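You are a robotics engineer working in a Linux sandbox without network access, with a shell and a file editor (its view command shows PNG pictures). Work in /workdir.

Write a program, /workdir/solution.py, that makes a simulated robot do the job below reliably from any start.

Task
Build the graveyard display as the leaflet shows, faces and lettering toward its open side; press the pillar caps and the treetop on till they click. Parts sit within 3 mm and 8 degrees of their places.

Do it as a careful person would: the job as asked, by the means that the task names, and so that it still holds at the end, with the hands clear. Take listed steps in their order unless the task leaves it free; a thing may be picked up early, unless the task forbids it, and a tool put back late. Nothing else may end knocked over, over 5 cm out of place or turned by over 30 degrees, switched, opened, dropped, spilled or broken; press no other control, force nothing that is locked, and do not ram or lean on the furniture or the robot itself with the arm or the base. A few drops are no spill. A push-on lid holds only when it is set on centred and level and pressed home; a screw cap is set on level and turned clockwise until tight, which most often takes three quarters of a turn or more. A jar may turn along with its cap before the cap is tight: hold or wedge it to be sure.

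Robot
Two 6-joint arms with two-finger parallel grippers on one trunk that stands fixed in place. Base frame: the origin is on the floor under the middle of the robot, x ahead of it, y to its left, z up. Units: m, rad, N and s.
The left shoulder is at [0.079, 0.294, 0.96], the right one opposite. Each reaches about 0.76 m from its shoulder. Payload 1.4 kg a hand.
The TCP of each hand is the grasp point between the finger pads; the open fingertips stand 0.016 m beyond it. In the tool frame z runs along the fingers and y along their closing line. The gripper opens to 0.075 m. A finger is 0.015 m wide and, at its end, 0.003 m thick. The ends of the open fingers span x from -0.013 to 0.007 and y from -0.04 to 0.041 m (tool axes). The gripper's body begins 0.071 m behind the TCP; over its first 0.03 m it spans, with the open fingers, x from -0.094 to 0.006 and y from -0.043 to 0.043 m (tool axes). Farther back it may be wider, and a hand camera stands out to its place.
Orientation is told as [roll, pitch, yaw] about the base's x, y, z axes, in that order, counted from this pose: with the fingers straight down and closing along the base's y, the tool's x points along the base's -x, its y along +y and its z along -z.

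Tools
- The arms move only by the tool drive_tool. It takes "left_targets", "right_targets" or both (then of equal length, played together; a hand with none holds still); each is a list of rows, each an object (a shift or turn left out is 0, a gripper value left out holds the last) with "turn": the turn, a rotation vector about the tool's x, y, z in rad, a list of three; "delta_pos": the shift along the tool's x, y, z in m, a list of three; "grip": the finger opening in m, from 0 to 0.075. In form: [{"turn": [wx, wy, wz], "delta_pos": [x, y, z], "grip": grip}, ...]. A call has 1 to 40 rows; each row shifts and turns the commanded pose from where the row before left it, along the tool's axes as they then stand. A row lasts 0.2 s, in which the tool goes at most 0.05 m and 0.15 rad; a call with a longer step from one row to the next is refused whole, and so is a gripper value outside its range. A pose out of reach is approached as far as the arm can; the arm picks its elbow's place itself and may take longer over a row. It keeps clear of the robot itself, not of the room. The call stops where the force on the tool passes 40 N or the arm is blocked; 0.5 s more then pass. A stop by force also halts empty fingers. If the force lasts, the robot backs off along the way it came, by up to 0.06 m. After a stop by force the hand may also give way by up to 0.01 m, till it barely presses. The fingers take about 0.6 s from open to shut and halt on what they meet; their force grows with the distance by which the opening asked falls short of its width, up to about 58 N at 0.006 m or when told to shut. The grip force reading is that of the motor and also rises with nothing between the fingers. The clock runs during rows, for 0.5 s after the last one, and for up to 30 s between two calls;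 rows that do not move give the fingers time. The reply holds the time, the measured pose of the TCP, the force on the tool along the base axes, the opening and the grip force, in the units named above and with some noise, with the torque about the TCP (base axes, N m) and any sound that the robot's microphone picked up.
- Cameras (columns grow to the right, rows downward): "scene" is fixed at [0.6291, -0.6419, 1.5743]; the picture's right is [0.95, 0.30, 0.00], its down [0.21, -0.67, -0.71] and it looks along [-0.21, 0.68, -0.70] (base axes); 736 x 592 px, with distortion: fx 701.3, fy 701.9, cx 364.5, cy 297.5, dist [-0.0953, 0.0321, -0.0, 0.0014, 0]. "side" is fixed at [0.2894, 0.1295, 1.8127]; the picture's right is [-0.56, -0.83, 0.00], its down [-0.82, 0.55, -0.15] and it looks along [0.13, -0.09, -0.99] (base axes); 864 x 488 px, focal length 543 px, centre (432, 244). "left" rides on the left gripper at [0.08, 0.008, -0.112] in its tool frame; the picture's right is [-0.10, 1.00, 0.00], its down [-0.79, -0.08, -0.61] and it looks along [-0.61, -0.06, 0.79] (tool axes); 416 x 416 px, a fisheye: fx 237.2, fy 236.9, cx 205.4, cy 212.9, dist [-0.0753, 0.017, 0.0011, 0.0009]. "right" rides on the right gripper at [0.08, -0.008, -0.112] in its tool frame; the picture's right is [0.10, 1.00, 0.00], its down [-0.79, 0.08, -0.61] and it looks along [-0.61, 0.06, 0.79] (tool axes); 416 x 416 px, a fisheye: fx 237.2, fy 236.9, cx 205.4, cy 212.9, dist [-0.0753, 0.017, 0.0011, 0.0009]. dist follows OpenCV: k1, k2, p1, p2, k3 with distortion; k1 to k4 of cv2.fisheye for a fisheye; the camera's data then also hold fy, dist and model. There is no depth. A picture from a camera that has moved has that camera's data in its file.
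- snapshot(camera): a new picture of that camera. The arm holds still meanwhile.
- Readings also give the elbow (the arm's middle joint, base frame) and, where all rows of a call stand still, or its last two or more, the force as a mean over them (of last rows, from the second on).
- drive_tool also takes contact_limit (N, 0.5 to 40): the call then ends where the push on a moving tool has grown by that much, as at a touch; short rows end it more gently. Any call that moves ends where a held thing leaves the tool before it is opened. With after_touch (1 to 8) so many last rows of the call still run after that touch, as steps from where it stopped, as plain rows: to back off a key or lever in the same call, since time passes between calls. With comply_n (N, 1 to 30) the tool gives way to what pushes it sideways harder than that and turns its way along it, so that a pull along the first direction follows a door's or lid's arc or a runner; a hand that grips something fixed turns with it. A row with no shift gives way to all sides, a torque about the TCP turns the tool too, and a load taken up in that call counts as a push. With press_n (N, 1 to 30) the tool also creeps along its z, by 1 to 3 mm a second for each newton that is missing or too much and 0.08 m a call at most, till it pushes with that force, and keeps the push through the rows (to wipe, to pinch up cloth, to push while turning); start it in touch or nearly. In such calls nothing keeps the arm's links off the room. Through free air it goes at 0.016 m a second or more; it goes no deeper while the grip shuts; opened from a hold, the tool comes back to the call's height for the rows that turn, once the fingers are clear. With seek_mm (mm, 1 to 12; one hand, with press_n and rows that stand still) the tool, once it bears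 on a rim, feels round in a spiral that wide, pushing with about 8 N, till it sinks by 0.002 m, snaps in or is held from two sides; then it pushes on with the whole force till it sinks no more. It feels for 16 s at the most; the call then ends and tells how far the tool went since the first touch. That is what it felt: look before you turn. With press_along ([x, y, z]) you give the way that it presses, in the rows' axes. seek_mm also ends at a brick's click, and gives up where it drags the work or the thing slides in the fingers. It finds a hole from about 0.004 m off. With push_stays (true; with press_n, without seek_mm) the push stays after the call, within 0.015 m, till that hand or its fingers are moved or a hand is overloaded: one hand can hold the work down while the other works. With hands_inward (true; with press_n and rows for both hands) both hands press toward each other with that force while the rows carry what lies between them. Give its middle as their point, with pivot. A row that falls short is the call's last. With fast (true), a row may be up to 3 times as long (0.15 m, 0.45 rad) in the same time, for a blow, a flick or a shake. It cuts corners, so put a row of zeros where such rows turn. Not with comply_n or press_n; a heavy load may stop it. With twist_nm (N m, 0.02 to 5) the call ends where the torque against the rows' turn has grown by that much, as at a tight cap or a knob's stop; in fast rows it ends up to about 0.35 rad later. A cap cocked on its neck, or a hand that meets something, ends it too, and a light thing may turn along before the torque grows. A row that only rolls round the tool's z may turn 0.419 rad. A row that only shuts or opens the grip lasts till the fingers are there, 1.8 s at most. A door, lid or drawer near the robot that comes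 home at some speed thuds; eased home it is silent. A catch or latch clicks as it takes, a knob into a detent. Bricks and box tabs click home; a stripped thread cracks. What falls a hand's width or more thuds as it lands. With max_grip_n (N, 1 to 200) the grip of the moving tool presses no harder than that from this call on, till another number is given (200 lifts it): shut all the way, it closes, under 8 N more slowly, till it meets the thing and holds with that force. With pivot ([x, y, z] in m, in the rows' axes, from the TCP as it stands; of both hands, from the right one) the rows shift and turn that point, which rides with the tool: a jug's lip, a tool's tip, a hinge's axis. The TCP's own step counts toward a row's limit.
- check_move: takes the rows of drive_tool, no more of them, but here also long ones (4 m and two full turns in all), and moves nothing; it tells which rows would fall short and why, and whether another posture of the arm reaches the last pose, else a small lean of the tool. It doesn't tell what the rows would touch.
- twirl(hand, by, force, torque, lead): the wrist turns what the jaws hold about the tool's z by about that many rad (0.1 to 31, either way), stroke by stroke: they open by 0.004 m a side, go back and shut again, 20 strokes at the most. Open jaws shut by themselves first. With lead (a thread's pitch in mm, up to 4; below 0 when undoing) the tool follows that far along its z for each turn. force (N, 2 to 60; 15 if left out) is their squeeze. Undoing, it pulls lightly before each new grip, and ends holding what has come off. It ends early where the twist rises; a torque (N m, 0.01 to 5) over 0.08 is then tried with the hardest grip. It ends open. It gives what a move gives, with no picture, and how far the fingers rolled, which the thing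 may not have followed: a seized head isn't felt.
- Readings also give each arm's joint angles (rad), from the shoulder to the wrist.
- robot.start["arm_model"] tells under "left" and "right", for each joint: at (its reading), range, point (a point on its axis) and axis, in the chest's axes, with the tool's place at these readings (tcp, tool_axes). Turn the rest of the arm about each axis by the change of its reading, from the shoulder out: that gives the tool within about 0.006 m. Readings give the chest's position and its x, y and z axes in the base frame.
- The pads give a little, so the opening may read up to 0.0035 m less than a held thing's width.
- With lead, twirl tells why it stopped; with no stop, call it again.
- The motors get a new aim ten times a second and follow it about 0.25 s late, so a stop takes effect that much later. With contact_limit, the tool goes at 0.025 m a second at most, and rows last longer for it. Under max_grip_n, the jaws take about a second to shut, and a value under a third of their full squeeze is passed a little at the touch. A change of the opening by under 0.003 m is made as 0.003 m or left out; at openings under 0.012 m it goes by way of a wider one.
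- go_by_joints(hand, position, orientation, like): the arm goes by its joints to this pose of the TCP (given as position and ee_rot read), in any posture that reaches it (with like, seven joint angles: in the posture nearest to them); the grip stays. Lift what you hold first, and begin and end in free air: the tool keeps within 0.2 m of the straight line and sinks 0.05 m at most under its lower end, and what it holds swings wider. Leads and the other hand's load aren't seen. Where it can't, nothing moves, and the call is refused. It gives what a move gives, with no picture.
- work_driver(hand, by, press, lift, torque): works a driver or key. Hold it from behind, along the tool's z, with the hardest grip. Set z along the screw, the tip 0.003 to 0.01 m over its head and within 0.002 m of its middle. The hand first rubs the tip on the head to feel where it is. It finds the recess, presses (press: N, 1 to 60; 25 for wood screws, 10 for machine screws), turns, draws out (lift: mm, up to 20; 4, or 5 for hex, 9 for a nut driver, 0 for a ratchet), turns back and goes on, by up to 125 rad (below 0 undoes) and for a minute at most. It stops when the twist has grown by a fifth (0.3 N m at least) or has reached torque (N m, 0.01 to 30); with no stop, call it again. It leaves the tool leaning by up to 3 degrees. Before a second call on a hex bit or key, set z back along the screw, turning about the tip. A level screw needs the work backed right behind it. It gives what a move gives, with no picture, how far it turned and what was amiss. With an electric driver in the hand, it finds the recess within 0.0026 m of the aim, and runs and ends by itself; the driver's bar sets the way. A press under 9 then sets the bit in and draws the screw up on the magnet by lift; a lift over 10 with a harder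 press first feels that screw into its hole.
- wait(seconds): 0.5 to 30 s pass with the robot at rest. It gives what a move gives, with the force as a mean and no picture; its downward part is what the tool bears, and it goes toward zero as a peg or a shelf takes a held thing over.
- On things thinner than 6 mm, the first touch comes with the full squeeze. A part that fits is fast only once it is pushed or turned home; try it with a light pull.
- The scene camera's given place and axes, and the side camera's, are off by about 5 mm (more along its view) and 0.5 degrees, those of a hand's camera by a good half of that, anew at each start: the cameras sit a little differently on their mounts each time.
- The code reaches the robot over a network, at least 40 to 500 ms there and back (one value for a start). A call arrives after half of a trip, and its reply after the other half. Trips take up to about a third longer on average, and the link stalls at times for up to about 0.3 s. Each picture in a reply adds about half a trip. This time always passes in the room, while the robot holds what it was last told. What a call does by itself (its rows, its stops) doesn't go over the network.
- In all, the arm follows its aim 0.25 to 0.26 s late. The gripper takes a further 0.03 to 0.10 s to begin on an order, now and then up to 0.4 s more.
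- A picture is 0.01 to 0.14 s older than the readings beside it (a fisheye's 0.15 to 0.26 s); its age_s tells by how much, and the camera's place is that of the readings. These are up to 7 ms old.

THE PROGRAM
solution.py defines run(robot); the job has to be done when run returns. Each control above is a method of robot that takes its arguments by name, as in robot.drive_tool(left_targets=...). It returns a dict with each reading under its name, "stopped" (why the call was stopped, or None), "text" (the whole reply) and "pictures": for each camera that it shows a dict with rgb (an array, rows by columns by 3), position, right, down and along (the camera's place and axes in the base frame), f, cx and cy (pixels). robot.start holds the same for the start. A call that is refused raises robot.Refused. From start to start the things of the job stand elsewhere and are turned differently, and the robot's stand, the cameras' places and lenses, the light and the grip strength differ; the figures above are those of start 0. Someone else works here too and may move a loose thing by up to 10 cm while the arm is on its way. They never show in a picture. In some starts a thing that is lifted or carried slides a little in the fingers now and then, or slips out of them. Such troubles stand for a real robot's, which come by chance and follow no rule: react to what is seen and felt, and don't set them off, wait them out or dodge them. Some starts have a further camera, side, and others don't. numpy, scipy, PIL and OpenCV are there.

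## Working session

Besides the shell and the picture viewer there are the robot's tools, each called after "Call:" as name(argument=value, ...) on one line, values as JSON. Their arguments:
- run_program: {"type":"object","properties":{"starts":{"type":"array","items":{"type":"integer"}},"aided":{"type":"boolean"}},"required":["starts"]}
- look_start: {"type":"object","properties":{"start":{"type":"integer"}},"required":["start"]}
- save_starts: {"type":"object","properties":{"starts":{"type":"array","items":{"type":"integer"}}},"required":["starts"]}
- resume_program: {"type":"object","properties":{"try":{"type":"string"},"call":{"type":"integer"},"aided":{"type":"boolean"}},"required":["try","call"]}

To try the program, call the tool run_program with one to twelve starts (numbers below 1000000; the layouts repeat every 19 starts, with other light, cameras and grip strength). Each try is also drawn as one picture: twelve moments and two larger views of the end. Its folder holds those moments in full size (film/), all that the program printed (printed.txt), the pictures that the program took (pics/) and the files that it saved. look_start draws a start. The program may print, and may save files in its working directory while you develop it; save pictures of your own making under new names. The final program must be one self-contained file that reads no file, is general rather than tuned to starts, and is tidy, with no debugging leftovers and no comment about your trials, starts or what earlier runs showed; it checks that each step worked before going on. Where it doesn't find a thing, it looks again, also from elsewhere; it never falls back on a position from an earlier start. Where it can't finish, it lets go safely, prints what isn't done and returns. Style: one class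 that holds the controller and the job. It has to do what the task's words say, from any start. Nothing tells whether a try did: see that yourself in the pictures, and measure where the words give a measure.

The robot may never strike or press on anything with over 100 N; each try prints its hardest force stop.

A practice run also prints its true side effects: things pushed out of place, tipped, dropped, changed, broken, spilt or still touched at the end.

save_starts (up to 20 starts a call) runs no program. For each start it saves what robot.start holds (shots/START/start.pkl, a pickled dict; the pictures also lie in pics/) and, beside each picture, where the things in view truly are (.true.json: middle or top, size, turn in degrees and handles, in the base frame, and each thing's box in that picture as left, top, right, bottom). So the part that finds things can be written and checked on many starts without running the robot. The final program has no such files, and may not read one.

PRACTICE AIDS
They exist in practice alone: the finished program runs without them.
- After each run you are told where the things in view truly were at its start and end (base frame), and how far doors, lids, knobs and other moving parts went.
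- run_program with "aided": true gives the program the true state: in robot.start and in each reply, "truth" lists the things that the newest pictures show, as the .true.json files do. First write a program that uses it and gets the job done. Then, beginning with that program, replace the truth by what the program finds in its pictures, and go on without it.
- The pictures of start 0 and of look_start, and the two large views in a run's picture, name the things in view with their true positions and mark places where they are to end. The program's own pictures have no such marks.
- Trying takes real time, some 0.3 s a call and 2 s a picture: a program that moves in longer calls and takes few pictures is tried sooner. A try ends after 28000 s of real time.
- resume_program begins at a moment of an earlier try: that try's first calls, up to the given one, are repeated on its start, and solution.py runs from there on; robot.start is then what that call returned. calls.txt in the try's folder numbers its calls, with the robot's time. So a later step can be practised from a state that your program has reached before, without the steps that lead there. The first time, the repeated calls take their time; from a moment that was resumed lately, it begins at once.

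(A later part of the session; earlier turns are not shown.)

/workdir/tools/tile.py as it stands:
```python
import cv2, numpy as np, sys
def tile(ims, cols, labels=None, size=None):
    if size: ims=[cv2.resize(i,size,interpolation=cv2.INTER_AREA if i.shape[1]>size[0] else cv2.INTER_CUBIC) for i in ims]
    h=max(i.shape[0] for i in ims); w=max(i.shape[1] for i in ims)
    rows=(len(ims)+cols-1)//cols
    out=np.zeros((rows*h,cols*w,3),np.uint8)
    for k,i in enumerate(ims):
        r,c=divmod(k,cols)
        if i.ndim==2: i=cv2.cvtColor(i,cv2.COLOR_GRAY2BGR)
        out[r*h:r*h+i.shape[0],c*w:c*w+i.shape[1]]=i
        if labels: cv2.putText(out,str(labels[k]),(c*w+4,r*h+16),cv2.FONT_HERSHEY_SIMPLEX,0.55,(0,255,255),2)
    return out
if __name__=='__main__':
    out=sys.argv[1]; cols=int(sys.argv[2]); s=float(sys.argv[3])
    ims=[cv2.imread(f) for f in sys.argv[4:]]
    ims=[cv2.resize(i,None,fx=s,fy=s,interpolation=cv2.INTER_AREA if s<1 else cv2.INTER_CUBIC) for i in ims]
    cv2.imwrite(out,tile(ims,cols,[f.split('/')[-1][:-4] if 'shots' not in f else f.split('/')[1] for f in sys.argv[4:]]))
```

View /workdir/tmp/a.png

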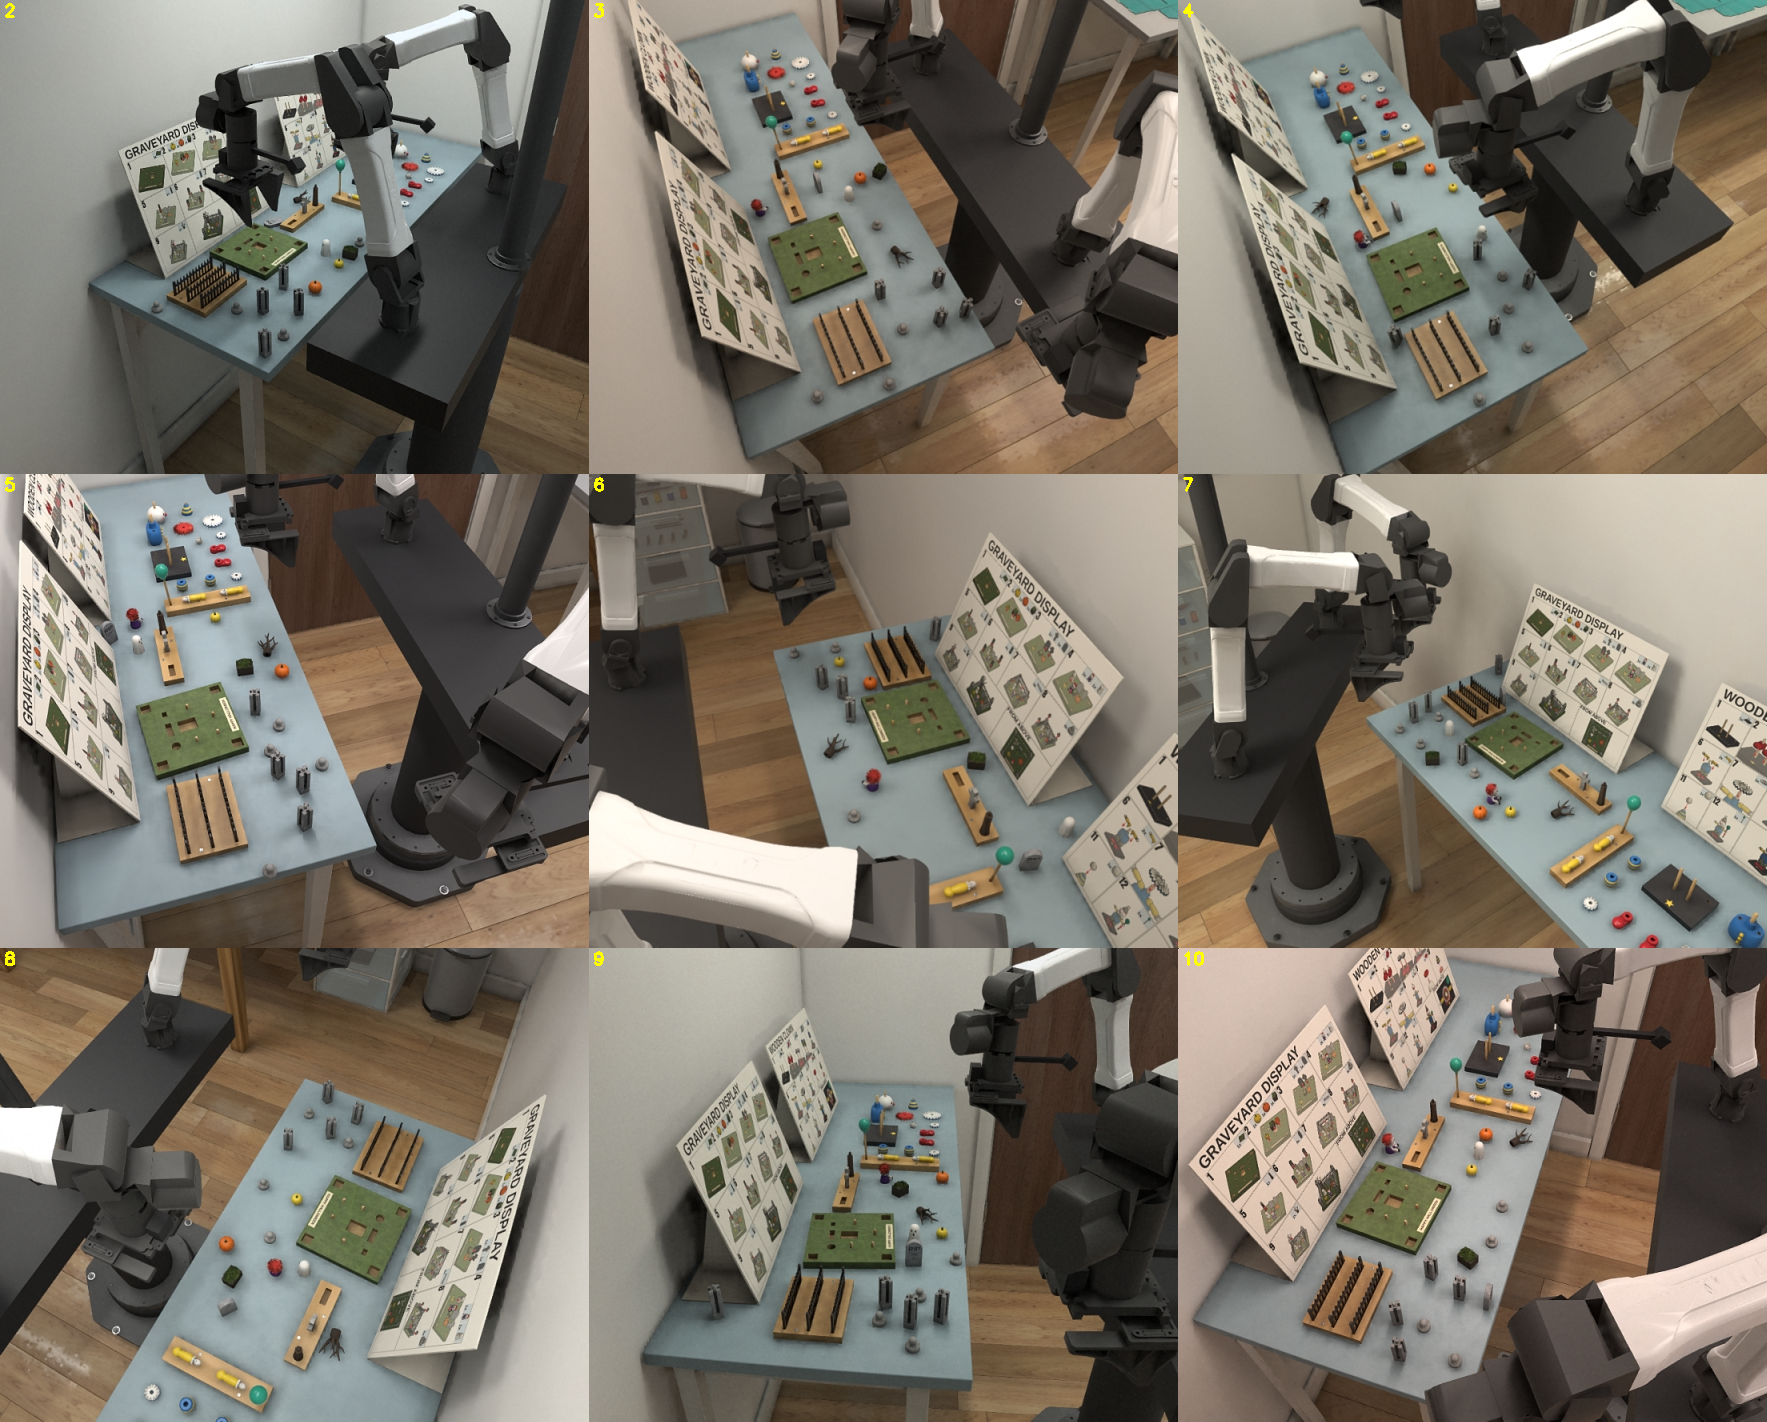

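```bash
cd /workdir; python3 tools/tile.py tmp/a.png 3 0.8 shots/{11,12,13,14,15,16,17,18}/pics/000_scene.png;  python3 tools/tile.py tmp/b.png 3 0.7 shots/{2,3,4,5,6,7,8,9,11,13,15,18}/pics/000_side.png
```

```text
(no output)
```

View /workdir/tmp/a.png

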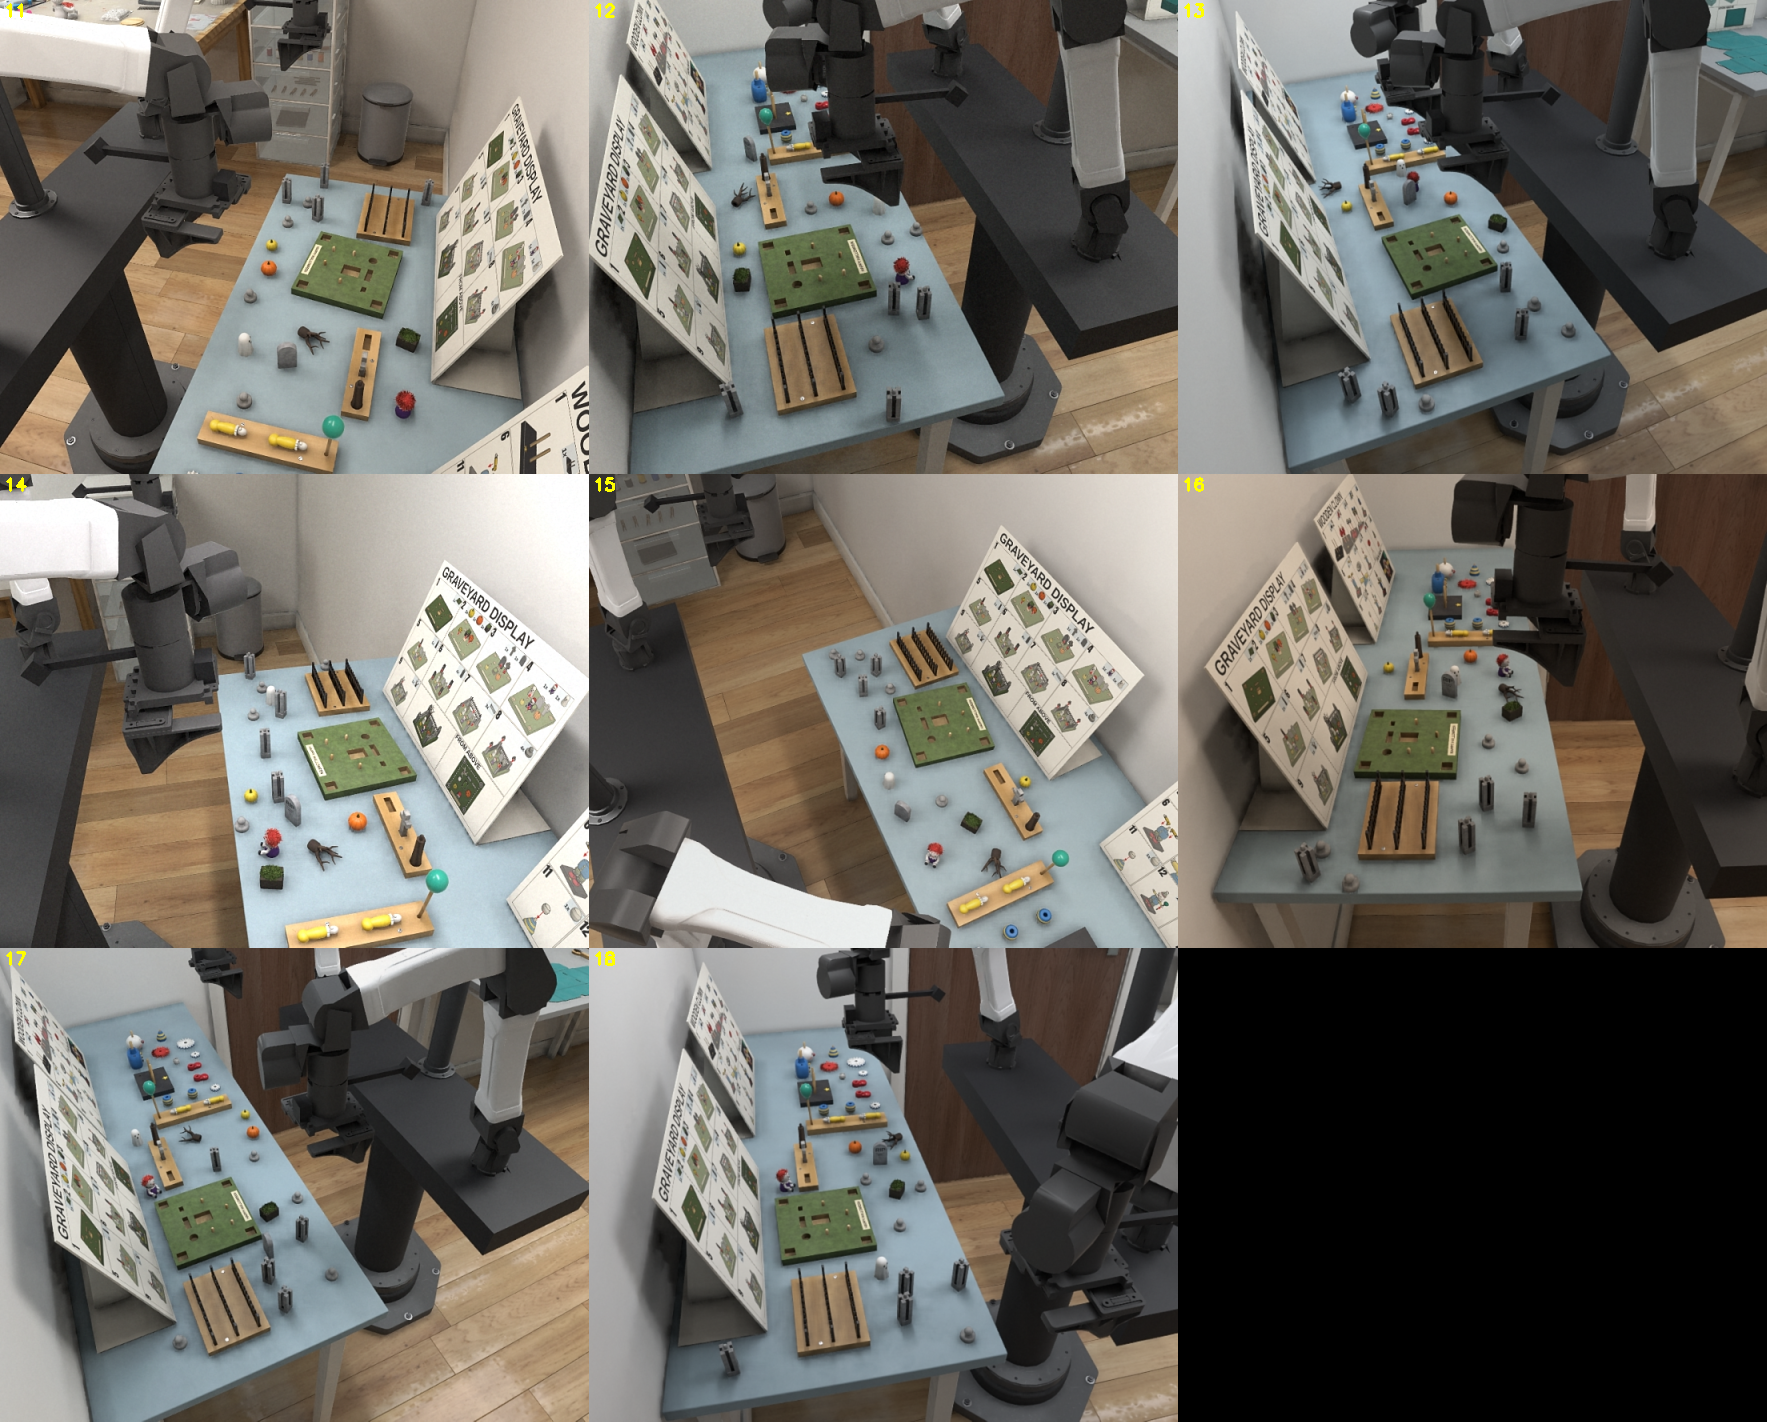

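View /workdir/tmp/b.png

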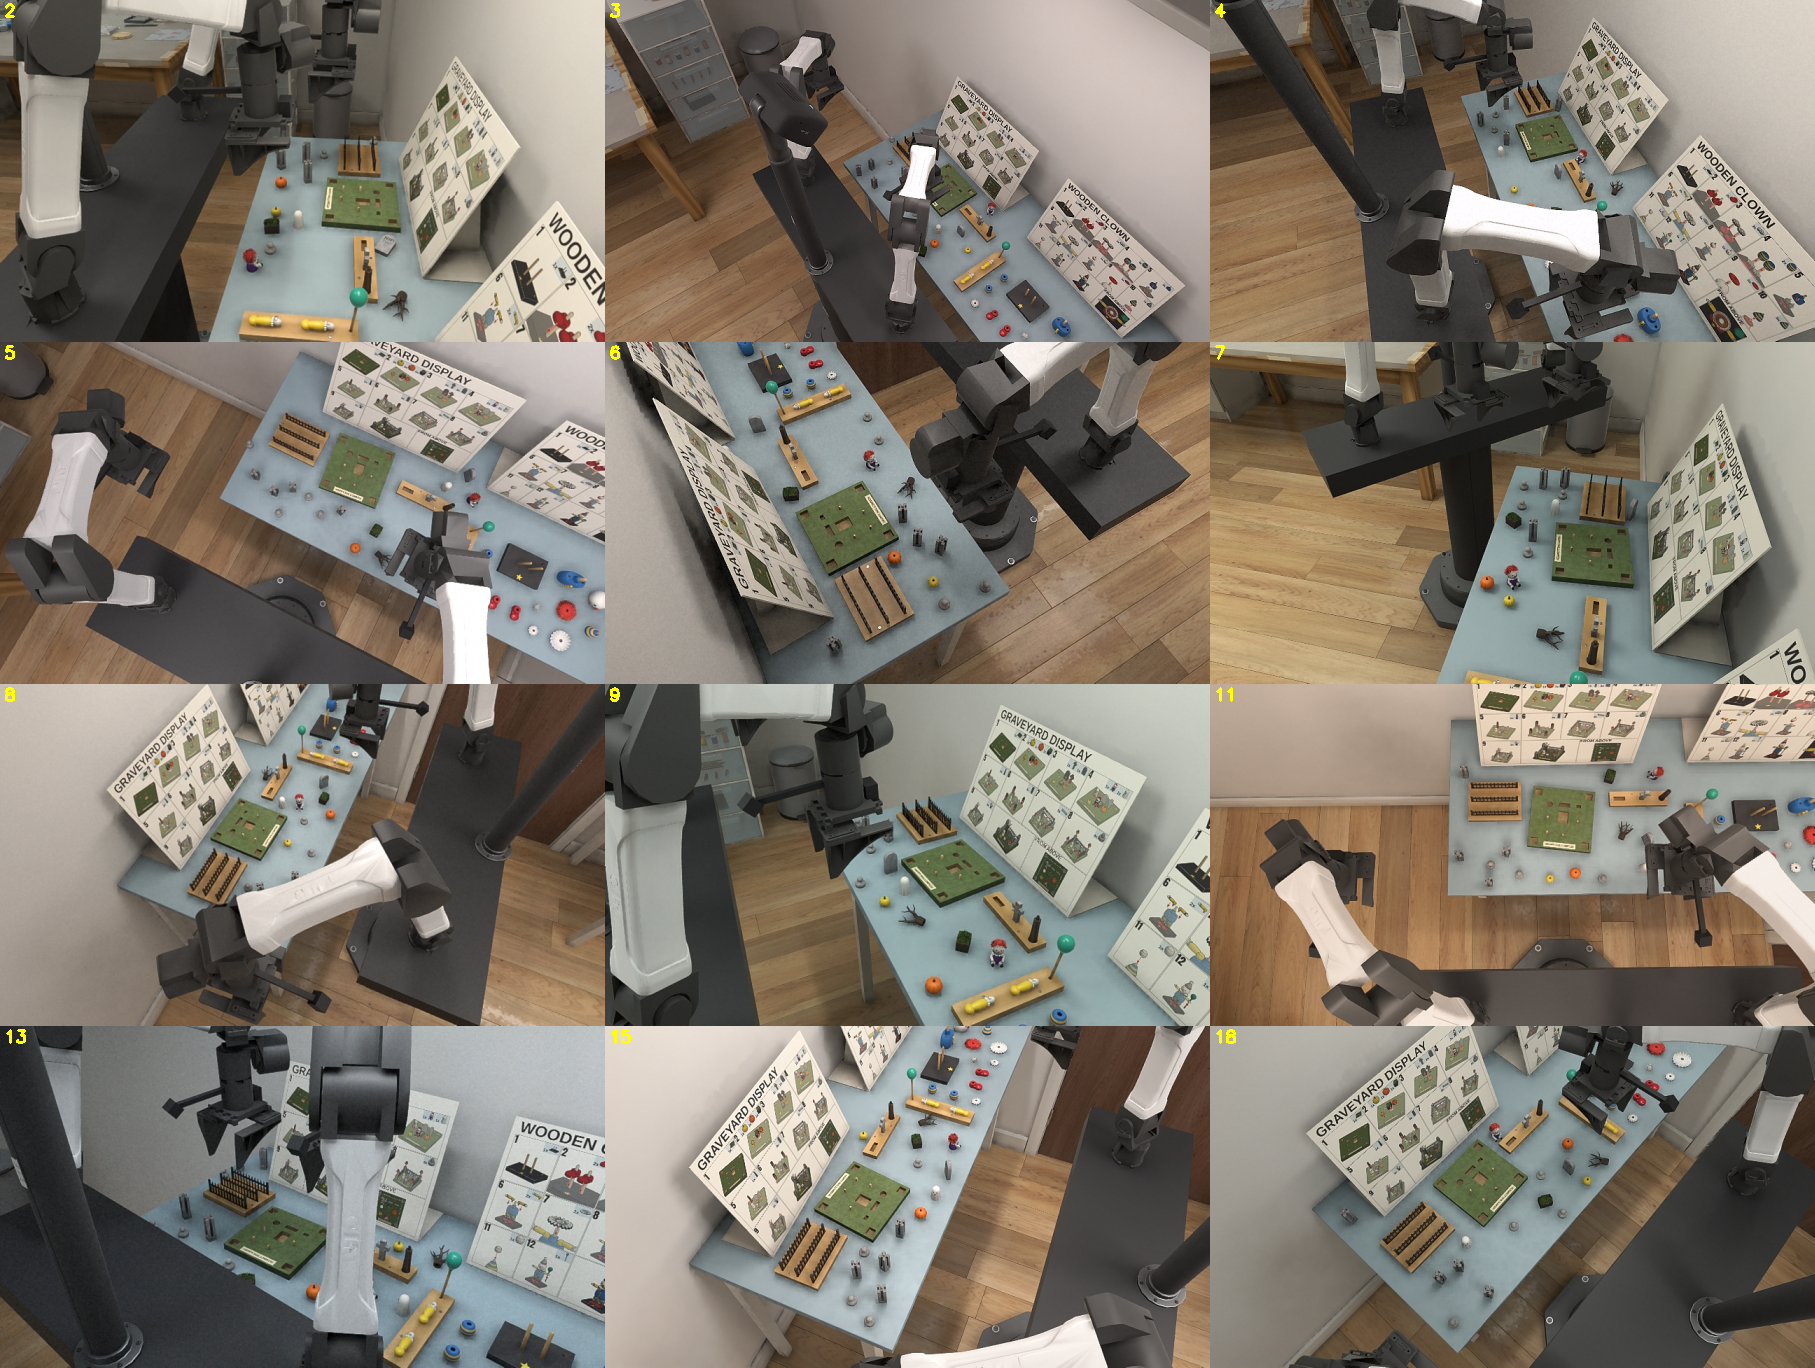

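Call:
save_starts(starts=[19,20,21,26,34,40,1000,54321])

```text
shots/19: start.pkl, pics/000_scene.true.json, pics/000_right.true.json, pics/000_left.true.json, pics/000_side.true.json
shots/20: start.pkl, pics/000_scene.true.json, pics/000_right.true.json, pics/000_left.true.json, pics/000_side.true.json
shots/21: start.pkl, pics/000_scene.true.json, pics/000_right.true.json, pics/000_left.true.json, pics/000_side.true.json
shots/26: start.pkl, pics/000_scene.true.json, pics/000_right.true.json, pics/000_left.true.json, pics/000_side.true.json
shots/34: start.pkl, pics/000_scene.true.json, pics/000_right.true.json, pics/000_left.true.json, pics/000_side.true.json
shots/40: start.pkl, pics/000_scene.true.json, pics/000_right.true.json, pics/000_left.true.json, pics/000_side.true.json
shots/1000: start.pkl, pics/000_scene.true.json, pics/000_right.true.json, pics/000_left.true.json, pics/000_side.true.json
shots/54321: start.pkl, pics/000_scene.true.json, pics/000_right.true.json, pics/000_left.true.json, pics/000_side.true.json
```

```bash
cd /workdir; python3 - <<'EOF'
import pickle,json,glob,numpy as np,os
for s in sorted(map(int,os.listdir('shots'))):
    th={}
    for f in glob.glob(f'shots/{s}/pics/*.true.json'):
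        for t in json.load(open(f))['things']:
            th[(t['name'],tuple(t['centre']))]=t
    for k,t in th.items():
        if t['tilt']: print(s,t)
    if s>18:
        d=pickle.load(open(f'shots/{s}/start.pkl','rb'))
        print(s,s%19,d['left_position'],d['right_position'],{c:(p['rgb'].shape[:2],np.round(p['position'],2).tolist(),p['f']) for c,p in d['pictures'].items()})
        print('--',s, '; '.join(f"{t['name'].replace('model ','').replace('stone ','')} {t['centre'][0]:.3f},{t['centre'][1]:.3f},{t['yaw']:.0f}" for k,t in sorted(th.items())))
EOF
python3 tools/tile.py tmp/a.png 3 1.5 shots/{2,12,13}/pics/000_left.png shots/{2,12,13}/pics/000_right.png
```

```text
2 {'name': 'headstone', 'centre': [0.546, -0.015, 0.745], 'size': [0.03, 0.01, 0.055], 'yaw': -30.0, 'tilt': 90, 'foot_top_z': [0.74, 0.75], 'box': [71, 220, 95, 236]}
19 0 [0.2951, 0.5598, 0.9591] [0.2827, -0.4355, 0.9566] {'scene': ((592, 736), [0.54, 0.83, 1.51], 678.3), 'right': ((416, 416), [0.2, -0.44, 1.07], 237.2), 'left': ((416, 416), [0.22, 0.56, 1.07], 237.2), 'side': ((488, 864), [0.1, -0.53, 1.61], 473.1)}
-- 19 display plinth 0.567,0.063,-90; fence panel 0.559,0.255,-90; fence panel 0.597,0.255,-90; fence panel 0.635,0.255,-90; headstone 0.524,-0.148,-7; ghost 0.388,-0.084,-57; moss mound 0.517,-0.090,-38; orange pumpkin 0.456,-0.201,-29; cross 0.600,-0.141,-90; pillar 0.355,0.227,8; pillar 0.401,0.273,6; pillar 0.445,0.305,159; pillar 0.509,0.186,110; tiny doll 0.715,-0.146,-45; tree trunk 0.600,-0.195,-90; yellow pumpkin 0.404,0.213,-120
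20 1 [0.2567, 0.0862, 1.0013] [0.3346, -0.2105, 0.959] {'scene': ((592, 736), [0.6, 0.44, 1.62], 622.5), 'right': ((416, 416), [0.25, -0.22, 1.07], 237.2), 'left': ((416, 416), [0.18, 0.1, 1.11], 237.2), 'side': ((488, 864), [0.13, 0.75, 1.24], 664.1)}
-- 20 display plinth 0.456,0.021,-91; fence panel 0.459,0.205,-90; fence panel 0.497,0.205,-90; fence panel 0.535,0.205,-90; headstone 0.567,-0.131,146; ghost 0.391,-0.100,51; moss mound 0.275,-0.075,-167; orange pumpkin 0.354,-0.195,-104; cross 0.500,-0.191,-90; pillar 0.279,0.262,-115; pillar 0.284,0.193,37; pillar 0.339,0.220,169; pillar 0.563,0.245,86; tiny doll 0.300,-0.212,9; tree trunk 0.500,-0.245,-90; yellow pumpkin 0.636,-0.271,127
21 {'name': 'headstone', 'centre': [0.546, -0.015, 0.745], 'size': [0.03, 0.01, 0.055], 'yaw': -30.0, 'tilt': 90, 'foot_top_z': [0.74, 0.75], 'box': [92, 235, 102, 245]}
21 2 [0.3315, 0.2179, 0.9581] [0.2717, -0.0421, 0.9581] {'scene': ((592, 736), [0.57, 0.83, 1.34], 630.4), 'right': ((416, 416), [0.19, -0.05, 1.07], 237.2), 'left': ((416, 416), [0.25, 0.23, 1.07], 237.2), 'side': ((488, 864), [-0.15, 1.07, 1.51], 670.4)}
-- 21 display plinth 0.498,0.115,-92; fence panel 0.459,0.305,-90; fence panel 0.497,0.305,-90; fence panel 0.535,0.305,-90; headstone 0.546,-0.015,-30; ghost 0.361,0.032,139; moss mound 0.307,0.011,-82; orange pumpkin 0.304,0.173,-43; cross 0.500,-0.091,-90; pillar 0.278,0.394,77; pillar 0.293,0.256,135; pillar 0.356,0.293,171; pillar 0.368,0.201,-70; tiny doll 0.287,-0.097,135; tree trunk 0.500,-0.145,-90; yellow pumpkin 0.308,0.062,-43
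26 7 [0.2644, 0.4577, 0.9571] [0.3051, -0.1366, 0.9587] {'scene': ((592, 736), [0.6, -0.76, 1.4], 704.9), 'right': ((416, 416), [0.23, -0.15, 1.07], 237.2), 'left': ((416, 416), [0.19, 0.46, 1.07], 237.2), 'side': ((488, 864), [1.09, -0.4, 1.4], 555.3)}
-- 26 display plinth 0.609,0.001,-40; fence panel 0.462,0.116,-45; fence panel 0.489,0.143,-45; fence panel 0.516,0.170,-45; headstone 0.564,0.166,111; ghost 0.448,0.022,160; moss mound 0.427,-0.088,-79; orange pumpkin 0.559,-0.238,52; cross 0.771,-0.135,-45; pillar 0.350,0.056,129; pillar 0.377,0.105,14; pillar 0.496,-0.080,-39; pillar 0.537,0.310,-75; tiny doll 0.581,-0.190,87; tree trunk 0.810,-0.173,-45; yellow pumpkin 0.621,-0.224,99
34 15 [0.2694, 0.4528, 0.9582] [0.336, -0.2056, 0.9599] {'scene': ((592, 736), [0.77, 1.05, 1.61], 715.4), 'right': ((416, 416), [0.26, -0.21, 1.07], 237.2), 'left': ((416, 416), [0.19, 0.46, 1.07], 237.2), 'side': ((488, 864), [0.27, 0.32, 1.76], 634.1)}
-- 34 display plinth 0.605,-0.022,82; fence panel 0.609,0.155,-90; fence panel 0.647,0.155,-90; fence panel 0.685,0.155,-90; headstone 0.443,-0.177,121; ghost 0.448,-0.104,-173; moss mound 0.554,-0.244,33; orange pumpkin 0.461,-0.039,-43; cross 0.650,-0.241,-90; pillar 0.458,0.188,-152; pillar 0.484,0.118,-16; pillar 0.485,0.028,-173; pillar 0.531,0.159,28; tiny doll 0.460,-0.274,-44; tree trunk 0.650,-0.295,-90; yellow pumpkin 0.694,-0.209,82
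40 {'name': 'headstone', 'centre': [0.546, -0.015, 0.745], 'size': [0.03, 0.01, 0.055], 'yaw': -30.0, 'tilt': 90, 'foot_top_z': [0.74, 0.75]}
40 2 [0.3003, 0.2577, 0.9581] [0.2737, -0.0274, 0.9583] {'scene': ((592, 736), [0.42, -0.64, 1.33], 627.7), 'right': ((416, 416), [0.19, -0.04, 1.07], 237.2), 'left': ((416, 416), [0.22, 0.27, 1.07], 237.2), 'side': ((488, 864), [0.13, 0.31, 1.74], 551.8)}
-- 40 display plinth 0.498,0.115,-92; fence panel 0.459,0.305,-90; fence panel 0.497,0.305,-90; fence panel 0.535,0.305,-90; headstone 0.546,-0.015,-30; ghost 0.361,0.032,139; moss mound 0.307,0.011,-82; orange pumpkin 0.304,0.173,-43; cross 0.500,-0.091,-90; pillar 0.278,0.394,77; pillar 0.293,0.256,135; pillar 0.356,0.293,171; pillar 0.368,0.201,-70; tiny doll 0.287,-0.097,135; tree trunk 0.500,-0.145,-90; yellow pumpkin 0.308,0.062,-43
1000 12 [0.2972, 0.1509, 1.0213] [0.3266, -0.0782, 0.9597] {'scene': ((592, 736), [0.04, 0.72, 1.39], 715.4), 'right': ((416, 416), [0.24, -0.09, 1.07], 237.2), 'left': ((416, 416), [0.22, 0.16, 1.13], 237.2), 'side': ((488, 864), [0.61, 0.82, 1.83], 670.4)}
-- 1000 display plinth 0.452,0.124,-89; fence panel 0.459,0.305,-90; fence panel 0.497,0.305,-90; fence panel 0.535,0.305,-90; headstone 0.521,-0.247,119; ghost 0.304,-0.001,-12; moss mound 0.573,0.123,-12; orange pumpkin 0.377,-0.045,12; cross 0.500,-0.091,-90; pillar 0.309,0.263,-4; pillar 0.350,0.243,163; pillar 0.404,0.416,75; pillar 0.606,0.354,-170; tiny doll 0.314,0.182,-76; tree trunk 0.500,-0.145,-90; yellow pumpkin 0.571,0.043,-152
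54321 0 [0.2955, 0.5599, 0.9585] [0.2783, -0.4336, 0.9556] {'scene': ((592, 736), [0.59, -0.77, 1.39], 715.4), 'right': ((416, 416), [0.2, -0.44, 1.07], 237.2), 'left': ((416, 416), [0.22, 0.56, 1.07], 237.2), 'side': ((488, 864), [0.2, 0.14, 1.86], 573.6)}
-- 54321 display plinth 0.567,0.063,-90; fence panel 0.559,0.255,-90; fence panel 0.597,0.255,-90; fence panel 0.635,0.255,-90; headstone 0.524,-0.148,-7; ghost 0.388,-0.084,-57; moss mound 0.517,-0.090,-38; orange pumpkin 0.456,-0.201,-29; cross 0.600,-0.141,-90; pillar 0.355,0.227,8; pillar 0.401,0.273,6; pillar 0.445,0.305,159; pillar 0.509,0.186,110; tiny doll 0.715,-0.146,-45; tree trunk 0.600,-0.195,-90; yellow pumpkin 0.404,0.213,-120
```

View /workdir/tmp/a.png

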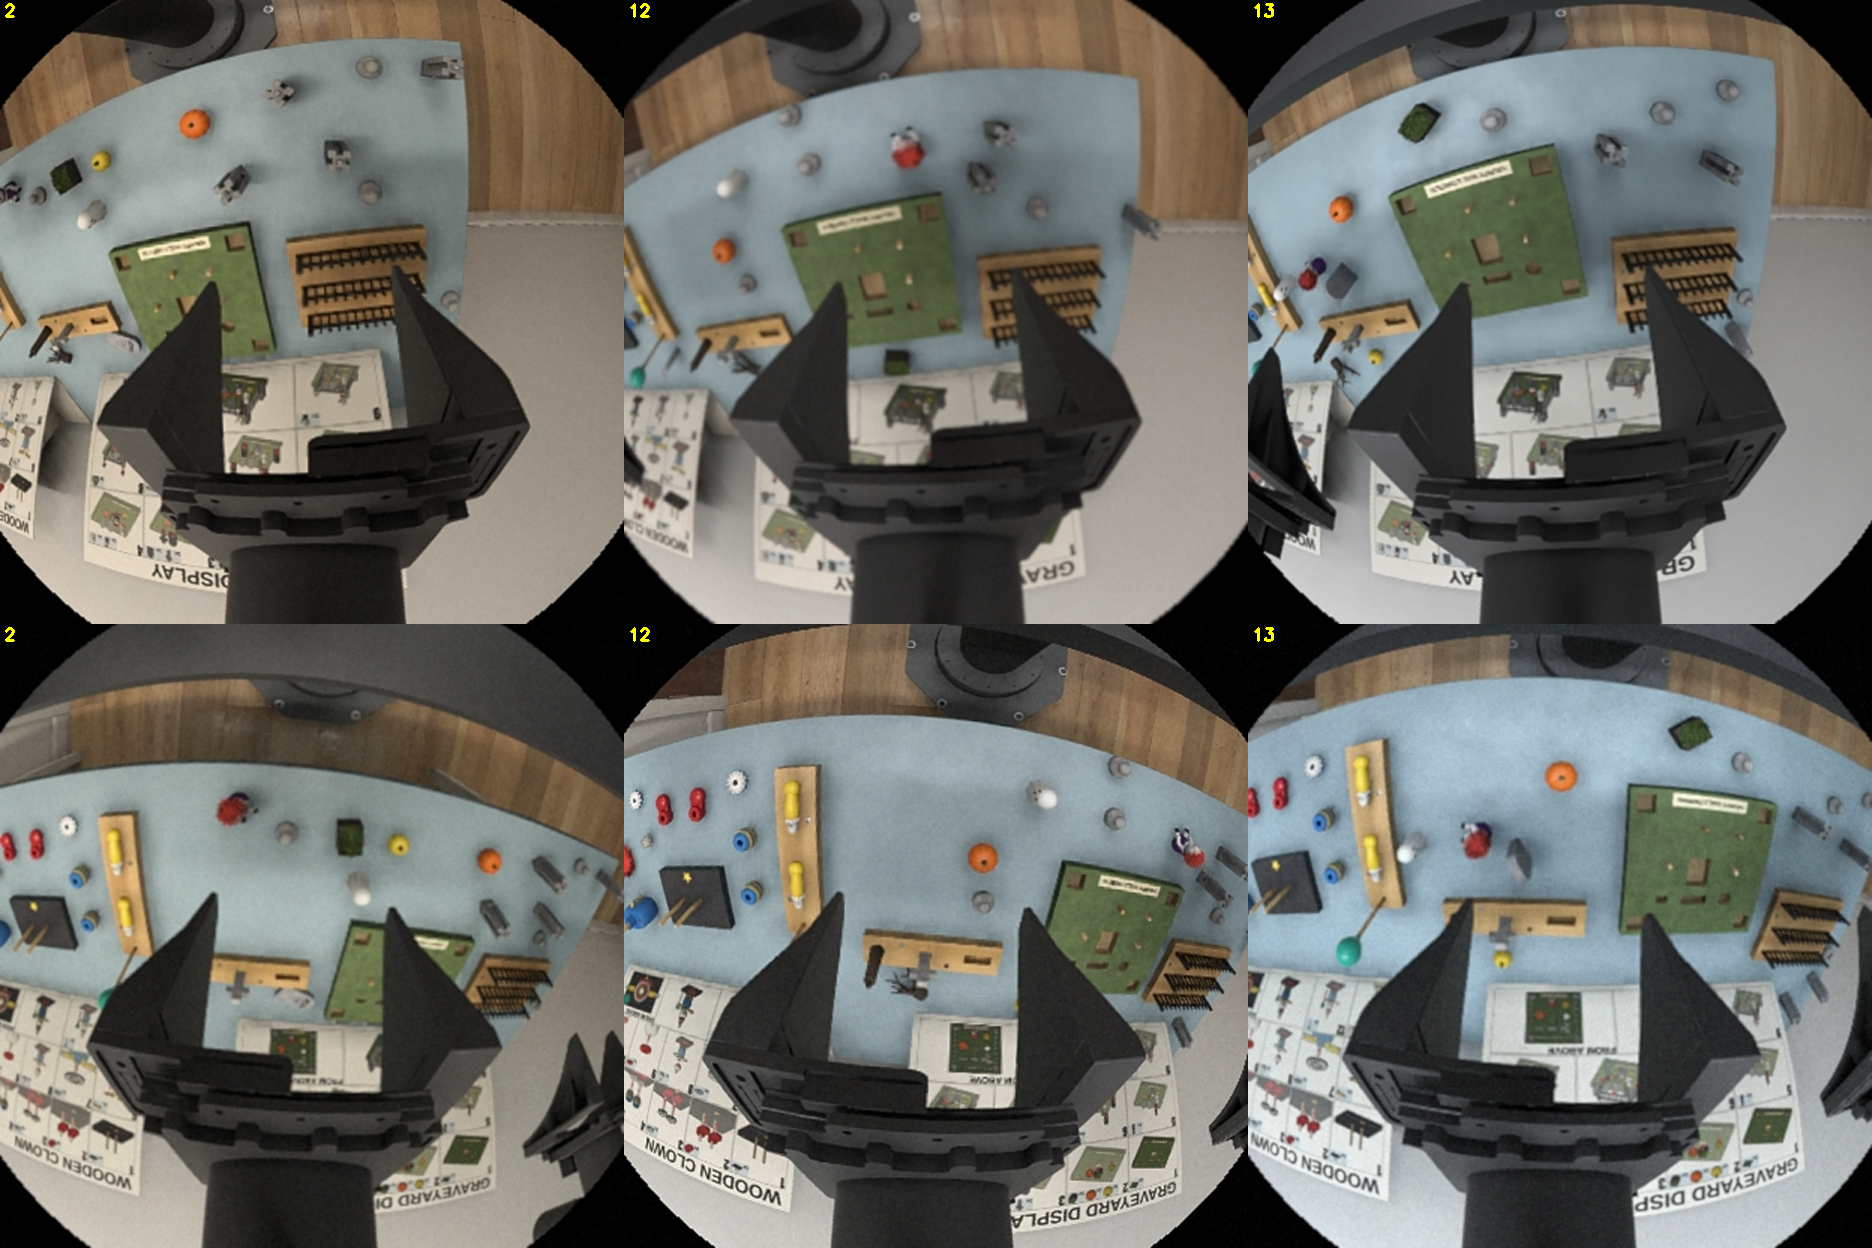

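```bash
cd /workdir; cat > tools/base.py <<'EOF'
import numpy as np, cv2, pickle, os, time
from scipy.spatial.transform import Rotation as Rot
R0=np.diag([-1.,1,-1])
def rotv(v): return Rot.from_rotvec(v).as_matrix()
def logm(R): return Rot.from_matrix(R).as_rotvec()
def Rz(a): return rotv([0,0,a])
def Ry(a): return rotv([0,a,0])
def Rx(a): return rotv([a,0,0])
def from_rpy(r): return Rz(r[2])@Ry(r[1])@Rx(r[0])@R0
def to_rpy(R): return Rot.from_matrix(R@R0.T).as_euler('xyz')
def cam_R(p): return np.array([p['right'],p['down'],p['along']],float).T
def project(p,X,R=None,t=None):
    R=cam_R(p) if R is None else R; t=np.asarray(p['position']) if t is None else t
    c=(np.asarray(X,float)-t)@R
    d=p.get('dist'); fy=p.get('fy',p['f'])
    if p.get('model')=='fisheye':
        r=np.hypot(c[...,0],c[...,1])+1e-12; th=np.arctan2(r,c[...,2]); t2=th*th
        s=th*(1+t2*(d[0]+t2*(d[1]+t2*(d[2]+t2*d[3]))))/r
        x,y=c[...,0]*s,c[...,1]*s
    else:
        x,y=c[...,0]/c[...,2],c[...,1]/c[...,2]
        if d is not None:
            r2=x*x+y*y; k=1+r2*(d[0]+r2*(d[1]+r2*d[4]))
            x,y=x*k+2*d[2]*x*y+d[3]*(r2+2*x*x),y*k+d[2]*(r2+2*y*y)+2*d[3]*x*y
    return np.stack([p['f']*x+p['cx'],fy*y+p['cy']],-1)
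def rays(p,uv,R=None):
    R=cam_R(p) if R is None else R
    uv=np.asarray(uv,float); d=p.get('dist'); fy=p.get('fy',p['f'])
    x=(uv[...,0]-p['cx'])/p['f']; y=(uv[...,1]-p['cy'])/fy
    if p.get('model')=='fisheye':
        r=np.hypot(x,y)+1e-12; th=r.copy()
        for _ in range(12):
            t2=th*th; th=r/(1+t2*(d[0]+t2*(d[1]+t2*(d[2]+t2*d[3]))))
        c=np.stack([np.sin(th)*x/r,np.sin(th)*y/r,np.cos(th)],-1)
    else:
        a,b=x.copy(),y.copy()
        if d is not None:
            for _ in range(12):
                r2=a*a+b*b; k=1+r2*(d[0]+r2*(d[1]+r2*d[4]))
                a,b=(x-2*d[2]*a*b-d[3]*(r2+2*a*a))/k,(y-d[2]*(r2+2*b*b)-2*d[3]*a*b)/k
        c=np.stack([a,b,np.ones_like(a)],-1); c/=np.linalg.norm(c,axis=-1,keepdims=True)
    return c@R.T
def on_plane(p,uv,z,R=None,t=None):
    t=np.asarray(p['position']) if t is None else t
    r=rays(p,uv,R); return t+r*((z-t[2])/r[...,2])[...,None]
class Dev:
    def __init__(s,robot):
        s.robot=robot; s.last=robot.start; s.log=[('start',{},robot.start)]
        s.cmd={h:(np.array(robot.start[h+'_position']),from_rpy(robot.start[h+'_ee_rot'])) for h in('left','right')}
    def call(s,name,**k):
        r=getattr(s.robot,name)(**k); s.log.append((name,k,r))
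        if 'left_position' in r: s.last=r
        return r
    def pose(s,h): return np.array(s.last[h+'_position']),from_rpy(s.last[h+'_ee_rot'])
    def rows(s,h,p,R,step=0.04,turn=0.13,n=None):
        p0,Ra=s.cmd[h]; w=logm(Ra.T@R); p=np.asarray(p,float)
        n=n or max(1,int(np.ceil(max(np.linalg.norm(p-p0)/step,np.linalg.norm(w)/turn))))
        out=[]
        for i in range(n):
            out.append({'delta_pos':((Ra@rotv(w*i/n)).T@(p-p0)/n).tolist(),'turn':(w/n).tolist()})
        return out
    def goto(s,h,p,R=None,grip=None,hold=0,step=0.04,n=None,quiet=False,**k):
        R=s.cmd[h][1] if R is None else R
        rows=s.rows(h,p,R,step=step,n=n)+[{} for _ in range(hold)]
        if grip is not None: rows[0]['grip']=grip
        r=s.call('drive_tool',**{h+'_targets':rows},**k)
        s.cmd[h]=(np.asarray(p,float),R)
        pm,Rm=s.pose(h)
        if not quiet: print(len(s.log)-1,h,'t',r['t'],'to',np.round(p,4),'err mm',np.round((pm-p)*1e3,1),'deg',np.round(np.degrees(logm(Rm@R.T)),1),'F',r[h+'_ft_force'],'gap',r[h+'_finger_gap'],r[h+'_grip_force'],'q',r[h+'_joint angles'],r['stopped'],list(r.get('pictures',{})))
        return r
    def snap(s,c): return s.call('snapshot',camera=c)
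    def save(s): pickle.dump(s.log,open('log.pkl','wb'))
def aim(h,p,tilt,roll=0.):
    a=np.arctan2(p[1]-(0.3 if h=='left' else -0.3),p[0]-0.06)
    return Rz(a)@Ry(-np.radians(tilt))@R0@Rz(np.radians(roll))
EOF
cat > tools/mk.sh <<'EOF'
#!/bin/bash
cat /workdir/tools/base.py $1 > /workdir/solution.py
EOF
chmod +x tools/mk.sh
python3 - <<'EOF'
import sys; sys.path.insert(0,'tools')
from base import *
d=pickle.load(open('shots/13/start.pkl','rb'))
P=d['pictures']
print(on_plane(P['scene'],np.array([[(1368-1178)/.8,358/.8],[(1285-1178)/.8,385/.8]]),0.74))
print(on_plane(P['right'],np.array([[(1490-1248)/1.5,(985-624)/1.5],[(1772-1248)/1.5,(985-624)/1.5]]),0.74))
EOF
cat > tmp/e1.py <<'EOF'
def run(robot):
    print(os.getcwd(), os.listdir('.'), os.path.exists('/workdir/tools/base.py'))
    d=Dev(robot)
    try:
        r=d.goto('right',[0.28,-0.36,0.98],R0,hold=2)
        print(r['text']); print(r.keys())
        for k in range(3): d.goto('right',[0.28,-0.36,0.98],R0,hold=2)
        r=d.snap('right'); print(r['text']); print(r.keys())
        for (x,y,z,t) in [(0.5,0.24,0.97,50),(0.5,0.14,0.97,50),(0.5,0.04,0.97,50),(0.5,-0.04,0.97,50),(0.47,-0.04,0.88,50),(0.47,0.04,0.88,50),(0.47,0.14,0.88,50),(0.47,0.24,0.88,50)]:
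            d.goto('left',[x,y,z],Ry(-np.radians(t))@R0,hold=2)
            d.snap('left')
        d.snap('scene'); d.snap('side')
    finally: d.save()
EOF
tools/mk.sh tmp/e1.py
```

```text
[[0.55355744 0.25045735 0.74      ]
 [0.68188739 0.25298183 0.74      ]]
[[ 0.58067065 -0.15551118  0.74      ]
 [ 0.54861128  0.27331786  0.74      ]]
```

Call:
run_program(starts=[13], aided=true)

```text
start 13: the program ran to its end; ended at 22 s after 23 calls; force stops 0; side effects: none; picture: runs/004_start13/film.png
truly, at the start (base frame, m): display plinth middle [0.376, 0.064, 0.753], turned -86.0 degrees; stone pillar middle [0.293, 0.188, 0.772], turned -106.0 degrees; stone pillar middle [0.313, 0.292, 0.772], turned 161.0 degrees; stone pillar middle [0.544, 0.345, 0.772], turned -51.0 degrees; stone pillar middle [0.59, 0.304, 0.772], turned 29.0 degrees; fence panel middle [0.485, 0.255, 0.766], turned -90.0 degrees; fence panel middle [0.447, 0.255, 0.766], turned -90.0 degrees; fence panel middle [0.409, 0.255, 0.766], turned -90.0 degrees; headstone middle [0.375, -0.125, 0.767], turned 29.0 degrees; stone cross middle [0.45, -0.141, 0.773], turned -90.0 degrees; tree trunk middle [0.45, -0.195, 0.78], turned -90.0 degrees; moss mound middle [0.235, 0.027, 0.753], turned -140.0 degrees; orange model pumpkin middle [0.294, -0.089, 0.755], turned -107.0 degrees; yellow model pumpkin middle [0.509, -0.147, 0.752], turned 106.0 degrees; model ghost middle [0.363, -0.236, 0.76], turned -176.0 degrees; tiny doll middle [0.354, -0.168, 0.762], turned -3.0 degrees
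truly, at the end (base frame, m): display plinth middle [0.376, 0.064, 0.753], turned -86.0 degrees; stone pillar middle [0.293, 0.188, 0.772], turned -106.0 degrees; stone pillar middle [0.313, 0.292, 0.772], turned 161.0 degrees; stone pillar middle [0.544, 0.345, 0.772], turned -51.0 degrees; stone pillar middle [0.59, 0.304, 0.772], turned 29.0 degrees; fence panel middle [0.485, 0.255, 0.766], turned -90.0 degrees; fence panel middle [0.447, 0.255, 0.766], turned -90.0 degrees; fence panel middle [0.409, 0.255, 0.766], turned -90.0 degrees; headstone middle [0.375, -0.125, 0.767], turned 29.0 degrees; stone cross middle [0.45, -0.141, 0.773], turned -90.0 degrees; tree trunk middle [0.45, -0.195, 0.78], turned -90.0 degrees; moss mound middle [0.235, 0.027, 0.753], turned -140.0 degrees; orange model pumpkin middle [0.294, -0.089, 0.755], turned -107.0 degrees; yellow model pumpkin middle [0.509, -0.147, 0.752], turned 106.0 degrees; model ghost middle [0.363, -0.236, 0.76], turned -176.0 degrees; tiny doll middle [0.354, -0.168, 0.762], turned -3.0 degrees
01, 0.9602]
chest axes: [[1.0, 0.0, 0.0], [0.0, 1.0, 0.0], [0.0, 0.0, 1.0]]
dict_keys(['stopped', 'text', 't', 'left_position', 'left_ee_rot', 'left_ft_force', 'left_mean force', 'left_ft_torque', 'left_finger_gap', 'left_grip_force', 'left_joint angles', 'left_elbow', 'right_position', 'right_ee_rot', 'right_ft_force', 'right_mean force', 'right_ft_torque', 'right_finger_gap', 'right_grip_force', 'right_joint angles', 'right_elbow', "right joints allow a turn about the tool's z of", 'chest position', 'chest axes', 'truth', 'pictures'])
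2 right t 3.7 to [ 0.28 -0.36  0.98] err mm [-0.1 -0.4 -4.3] deg [-0.5  0.3 -0.4] F [-0.2, 0.0, -0.6] gap 0.0751 0.0 q [-0.22, -0.002, 0.0, 1.847, 1.3, 1.581, -0.213] None []
3 right t 4.9 to [ 0.28 -0.36  0.98] err mm [-0.1 -0.4 -4.3] deg [-0.5  0.3 -0.4] F [0.3, 0.1, -0.8] gap 0.0751 0.0 q [-0.22, -0.002, 0.0, 1.847, 1.3, 1.581, -0.213] None []
4 right t 6.2 to [ 0.28 -0.36  0.98] err mm [-0.1 -0.4 -4.3] deg [-0.5  0.3 -0.4] F [0.7, 0.3, 0.0] gap 0.0751 0.2 q [-0.22, -0.002, 0.0, 1.847, 1.3, 1.581, -0.213] None []
taken
dict_keys(['stopped', 'text', 'taken', 'truth', 'pictures'])
6 left t 8.9 to [0.5  0.24 0.97] err mm [ 0.5 -1.   0.5] deg [-0.2  0.4  0.3] F [1.1, -0.7, -0.1] gap 0.0751 0.1 q [0.176, 0.105, 0.0, 1.957, 0.223, 1.705, 0.12] None []
8 left t 10.7 to [0.5  0.14 0.97] err mm [-1.2  2.6  3.3] deg [-0.3 -0.2 -0.7] F [-1.0, 1.0, 0.1] gap 0.0751 0.1 q [0.429, 0.199, 0.0, 1.834, 0.276, 1.883, 0.281] None []
10 left t 12.6 to [0.5  0.04 0.97] err mm [-1.3  1.9  3.7] deg [-0.4 -0.2 -0.6] F [-0.3, 1.0, 0.4] gap 0.0751 0.0 q [0.646, 0.403, 0.0, 1.55, 0.417, 2.04, 0.445] None []
12 left t 14.3 to [ 0.5  -0.04  0.97] err mm [-1.3  1.4  4.1] deg [-0.6 -0.2 -0.7] F [-2.9, 2.6, -1.5] gap 0.0751 0.0 q [0.78, 0.635, 0.0, 1.185, 0.606, 2.129, 0.56] None []
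14 left t 16.1 to [ 0.47 -0.04  0.88] err mm [ 1.8 -2.  10.8] deg [-0.5 -0.1 -0.5] F [0.6, 0.1, 1.7] gap 0.0751 0.1 q [0.827, 0.635, 0.0, 1.517, 0.298, 2.161, 0.604] None []
16 left t 17.8 to [0.47 0.04 0.88] err mm [ 3.   0.8 -4.4] deg [0.6 0.3 0.7] F [1.2, -1.1, 0.2] gap 0.0751 0.0 q [0.695, 0.471, 0.0, 1.85, 0.093, 2.094, 0.497] None []
18 left t 19.7 to [0.47 0.14 0.88] err mm [ 1.1  1.3 -5.6] deg [0.6 0.8 0.7] F [1.4, -0.8, -0.4] gap 0.0751 0.1 q [0.475, 0.284, 0.0, 2.142, -0.079, 1.939, 0.325] None []
20 left t 21.5 to [0.47 0.24 0.88] err mm [ 0.4 -0.1 -5. ] deg [0.3 1.  0.6] F [0.5, -0.6, -0.5] gap 0.0751 0.1 q [0.195, 0.169, 0.0, 2.299, -0.169, 1.73, 0.131] None []
```

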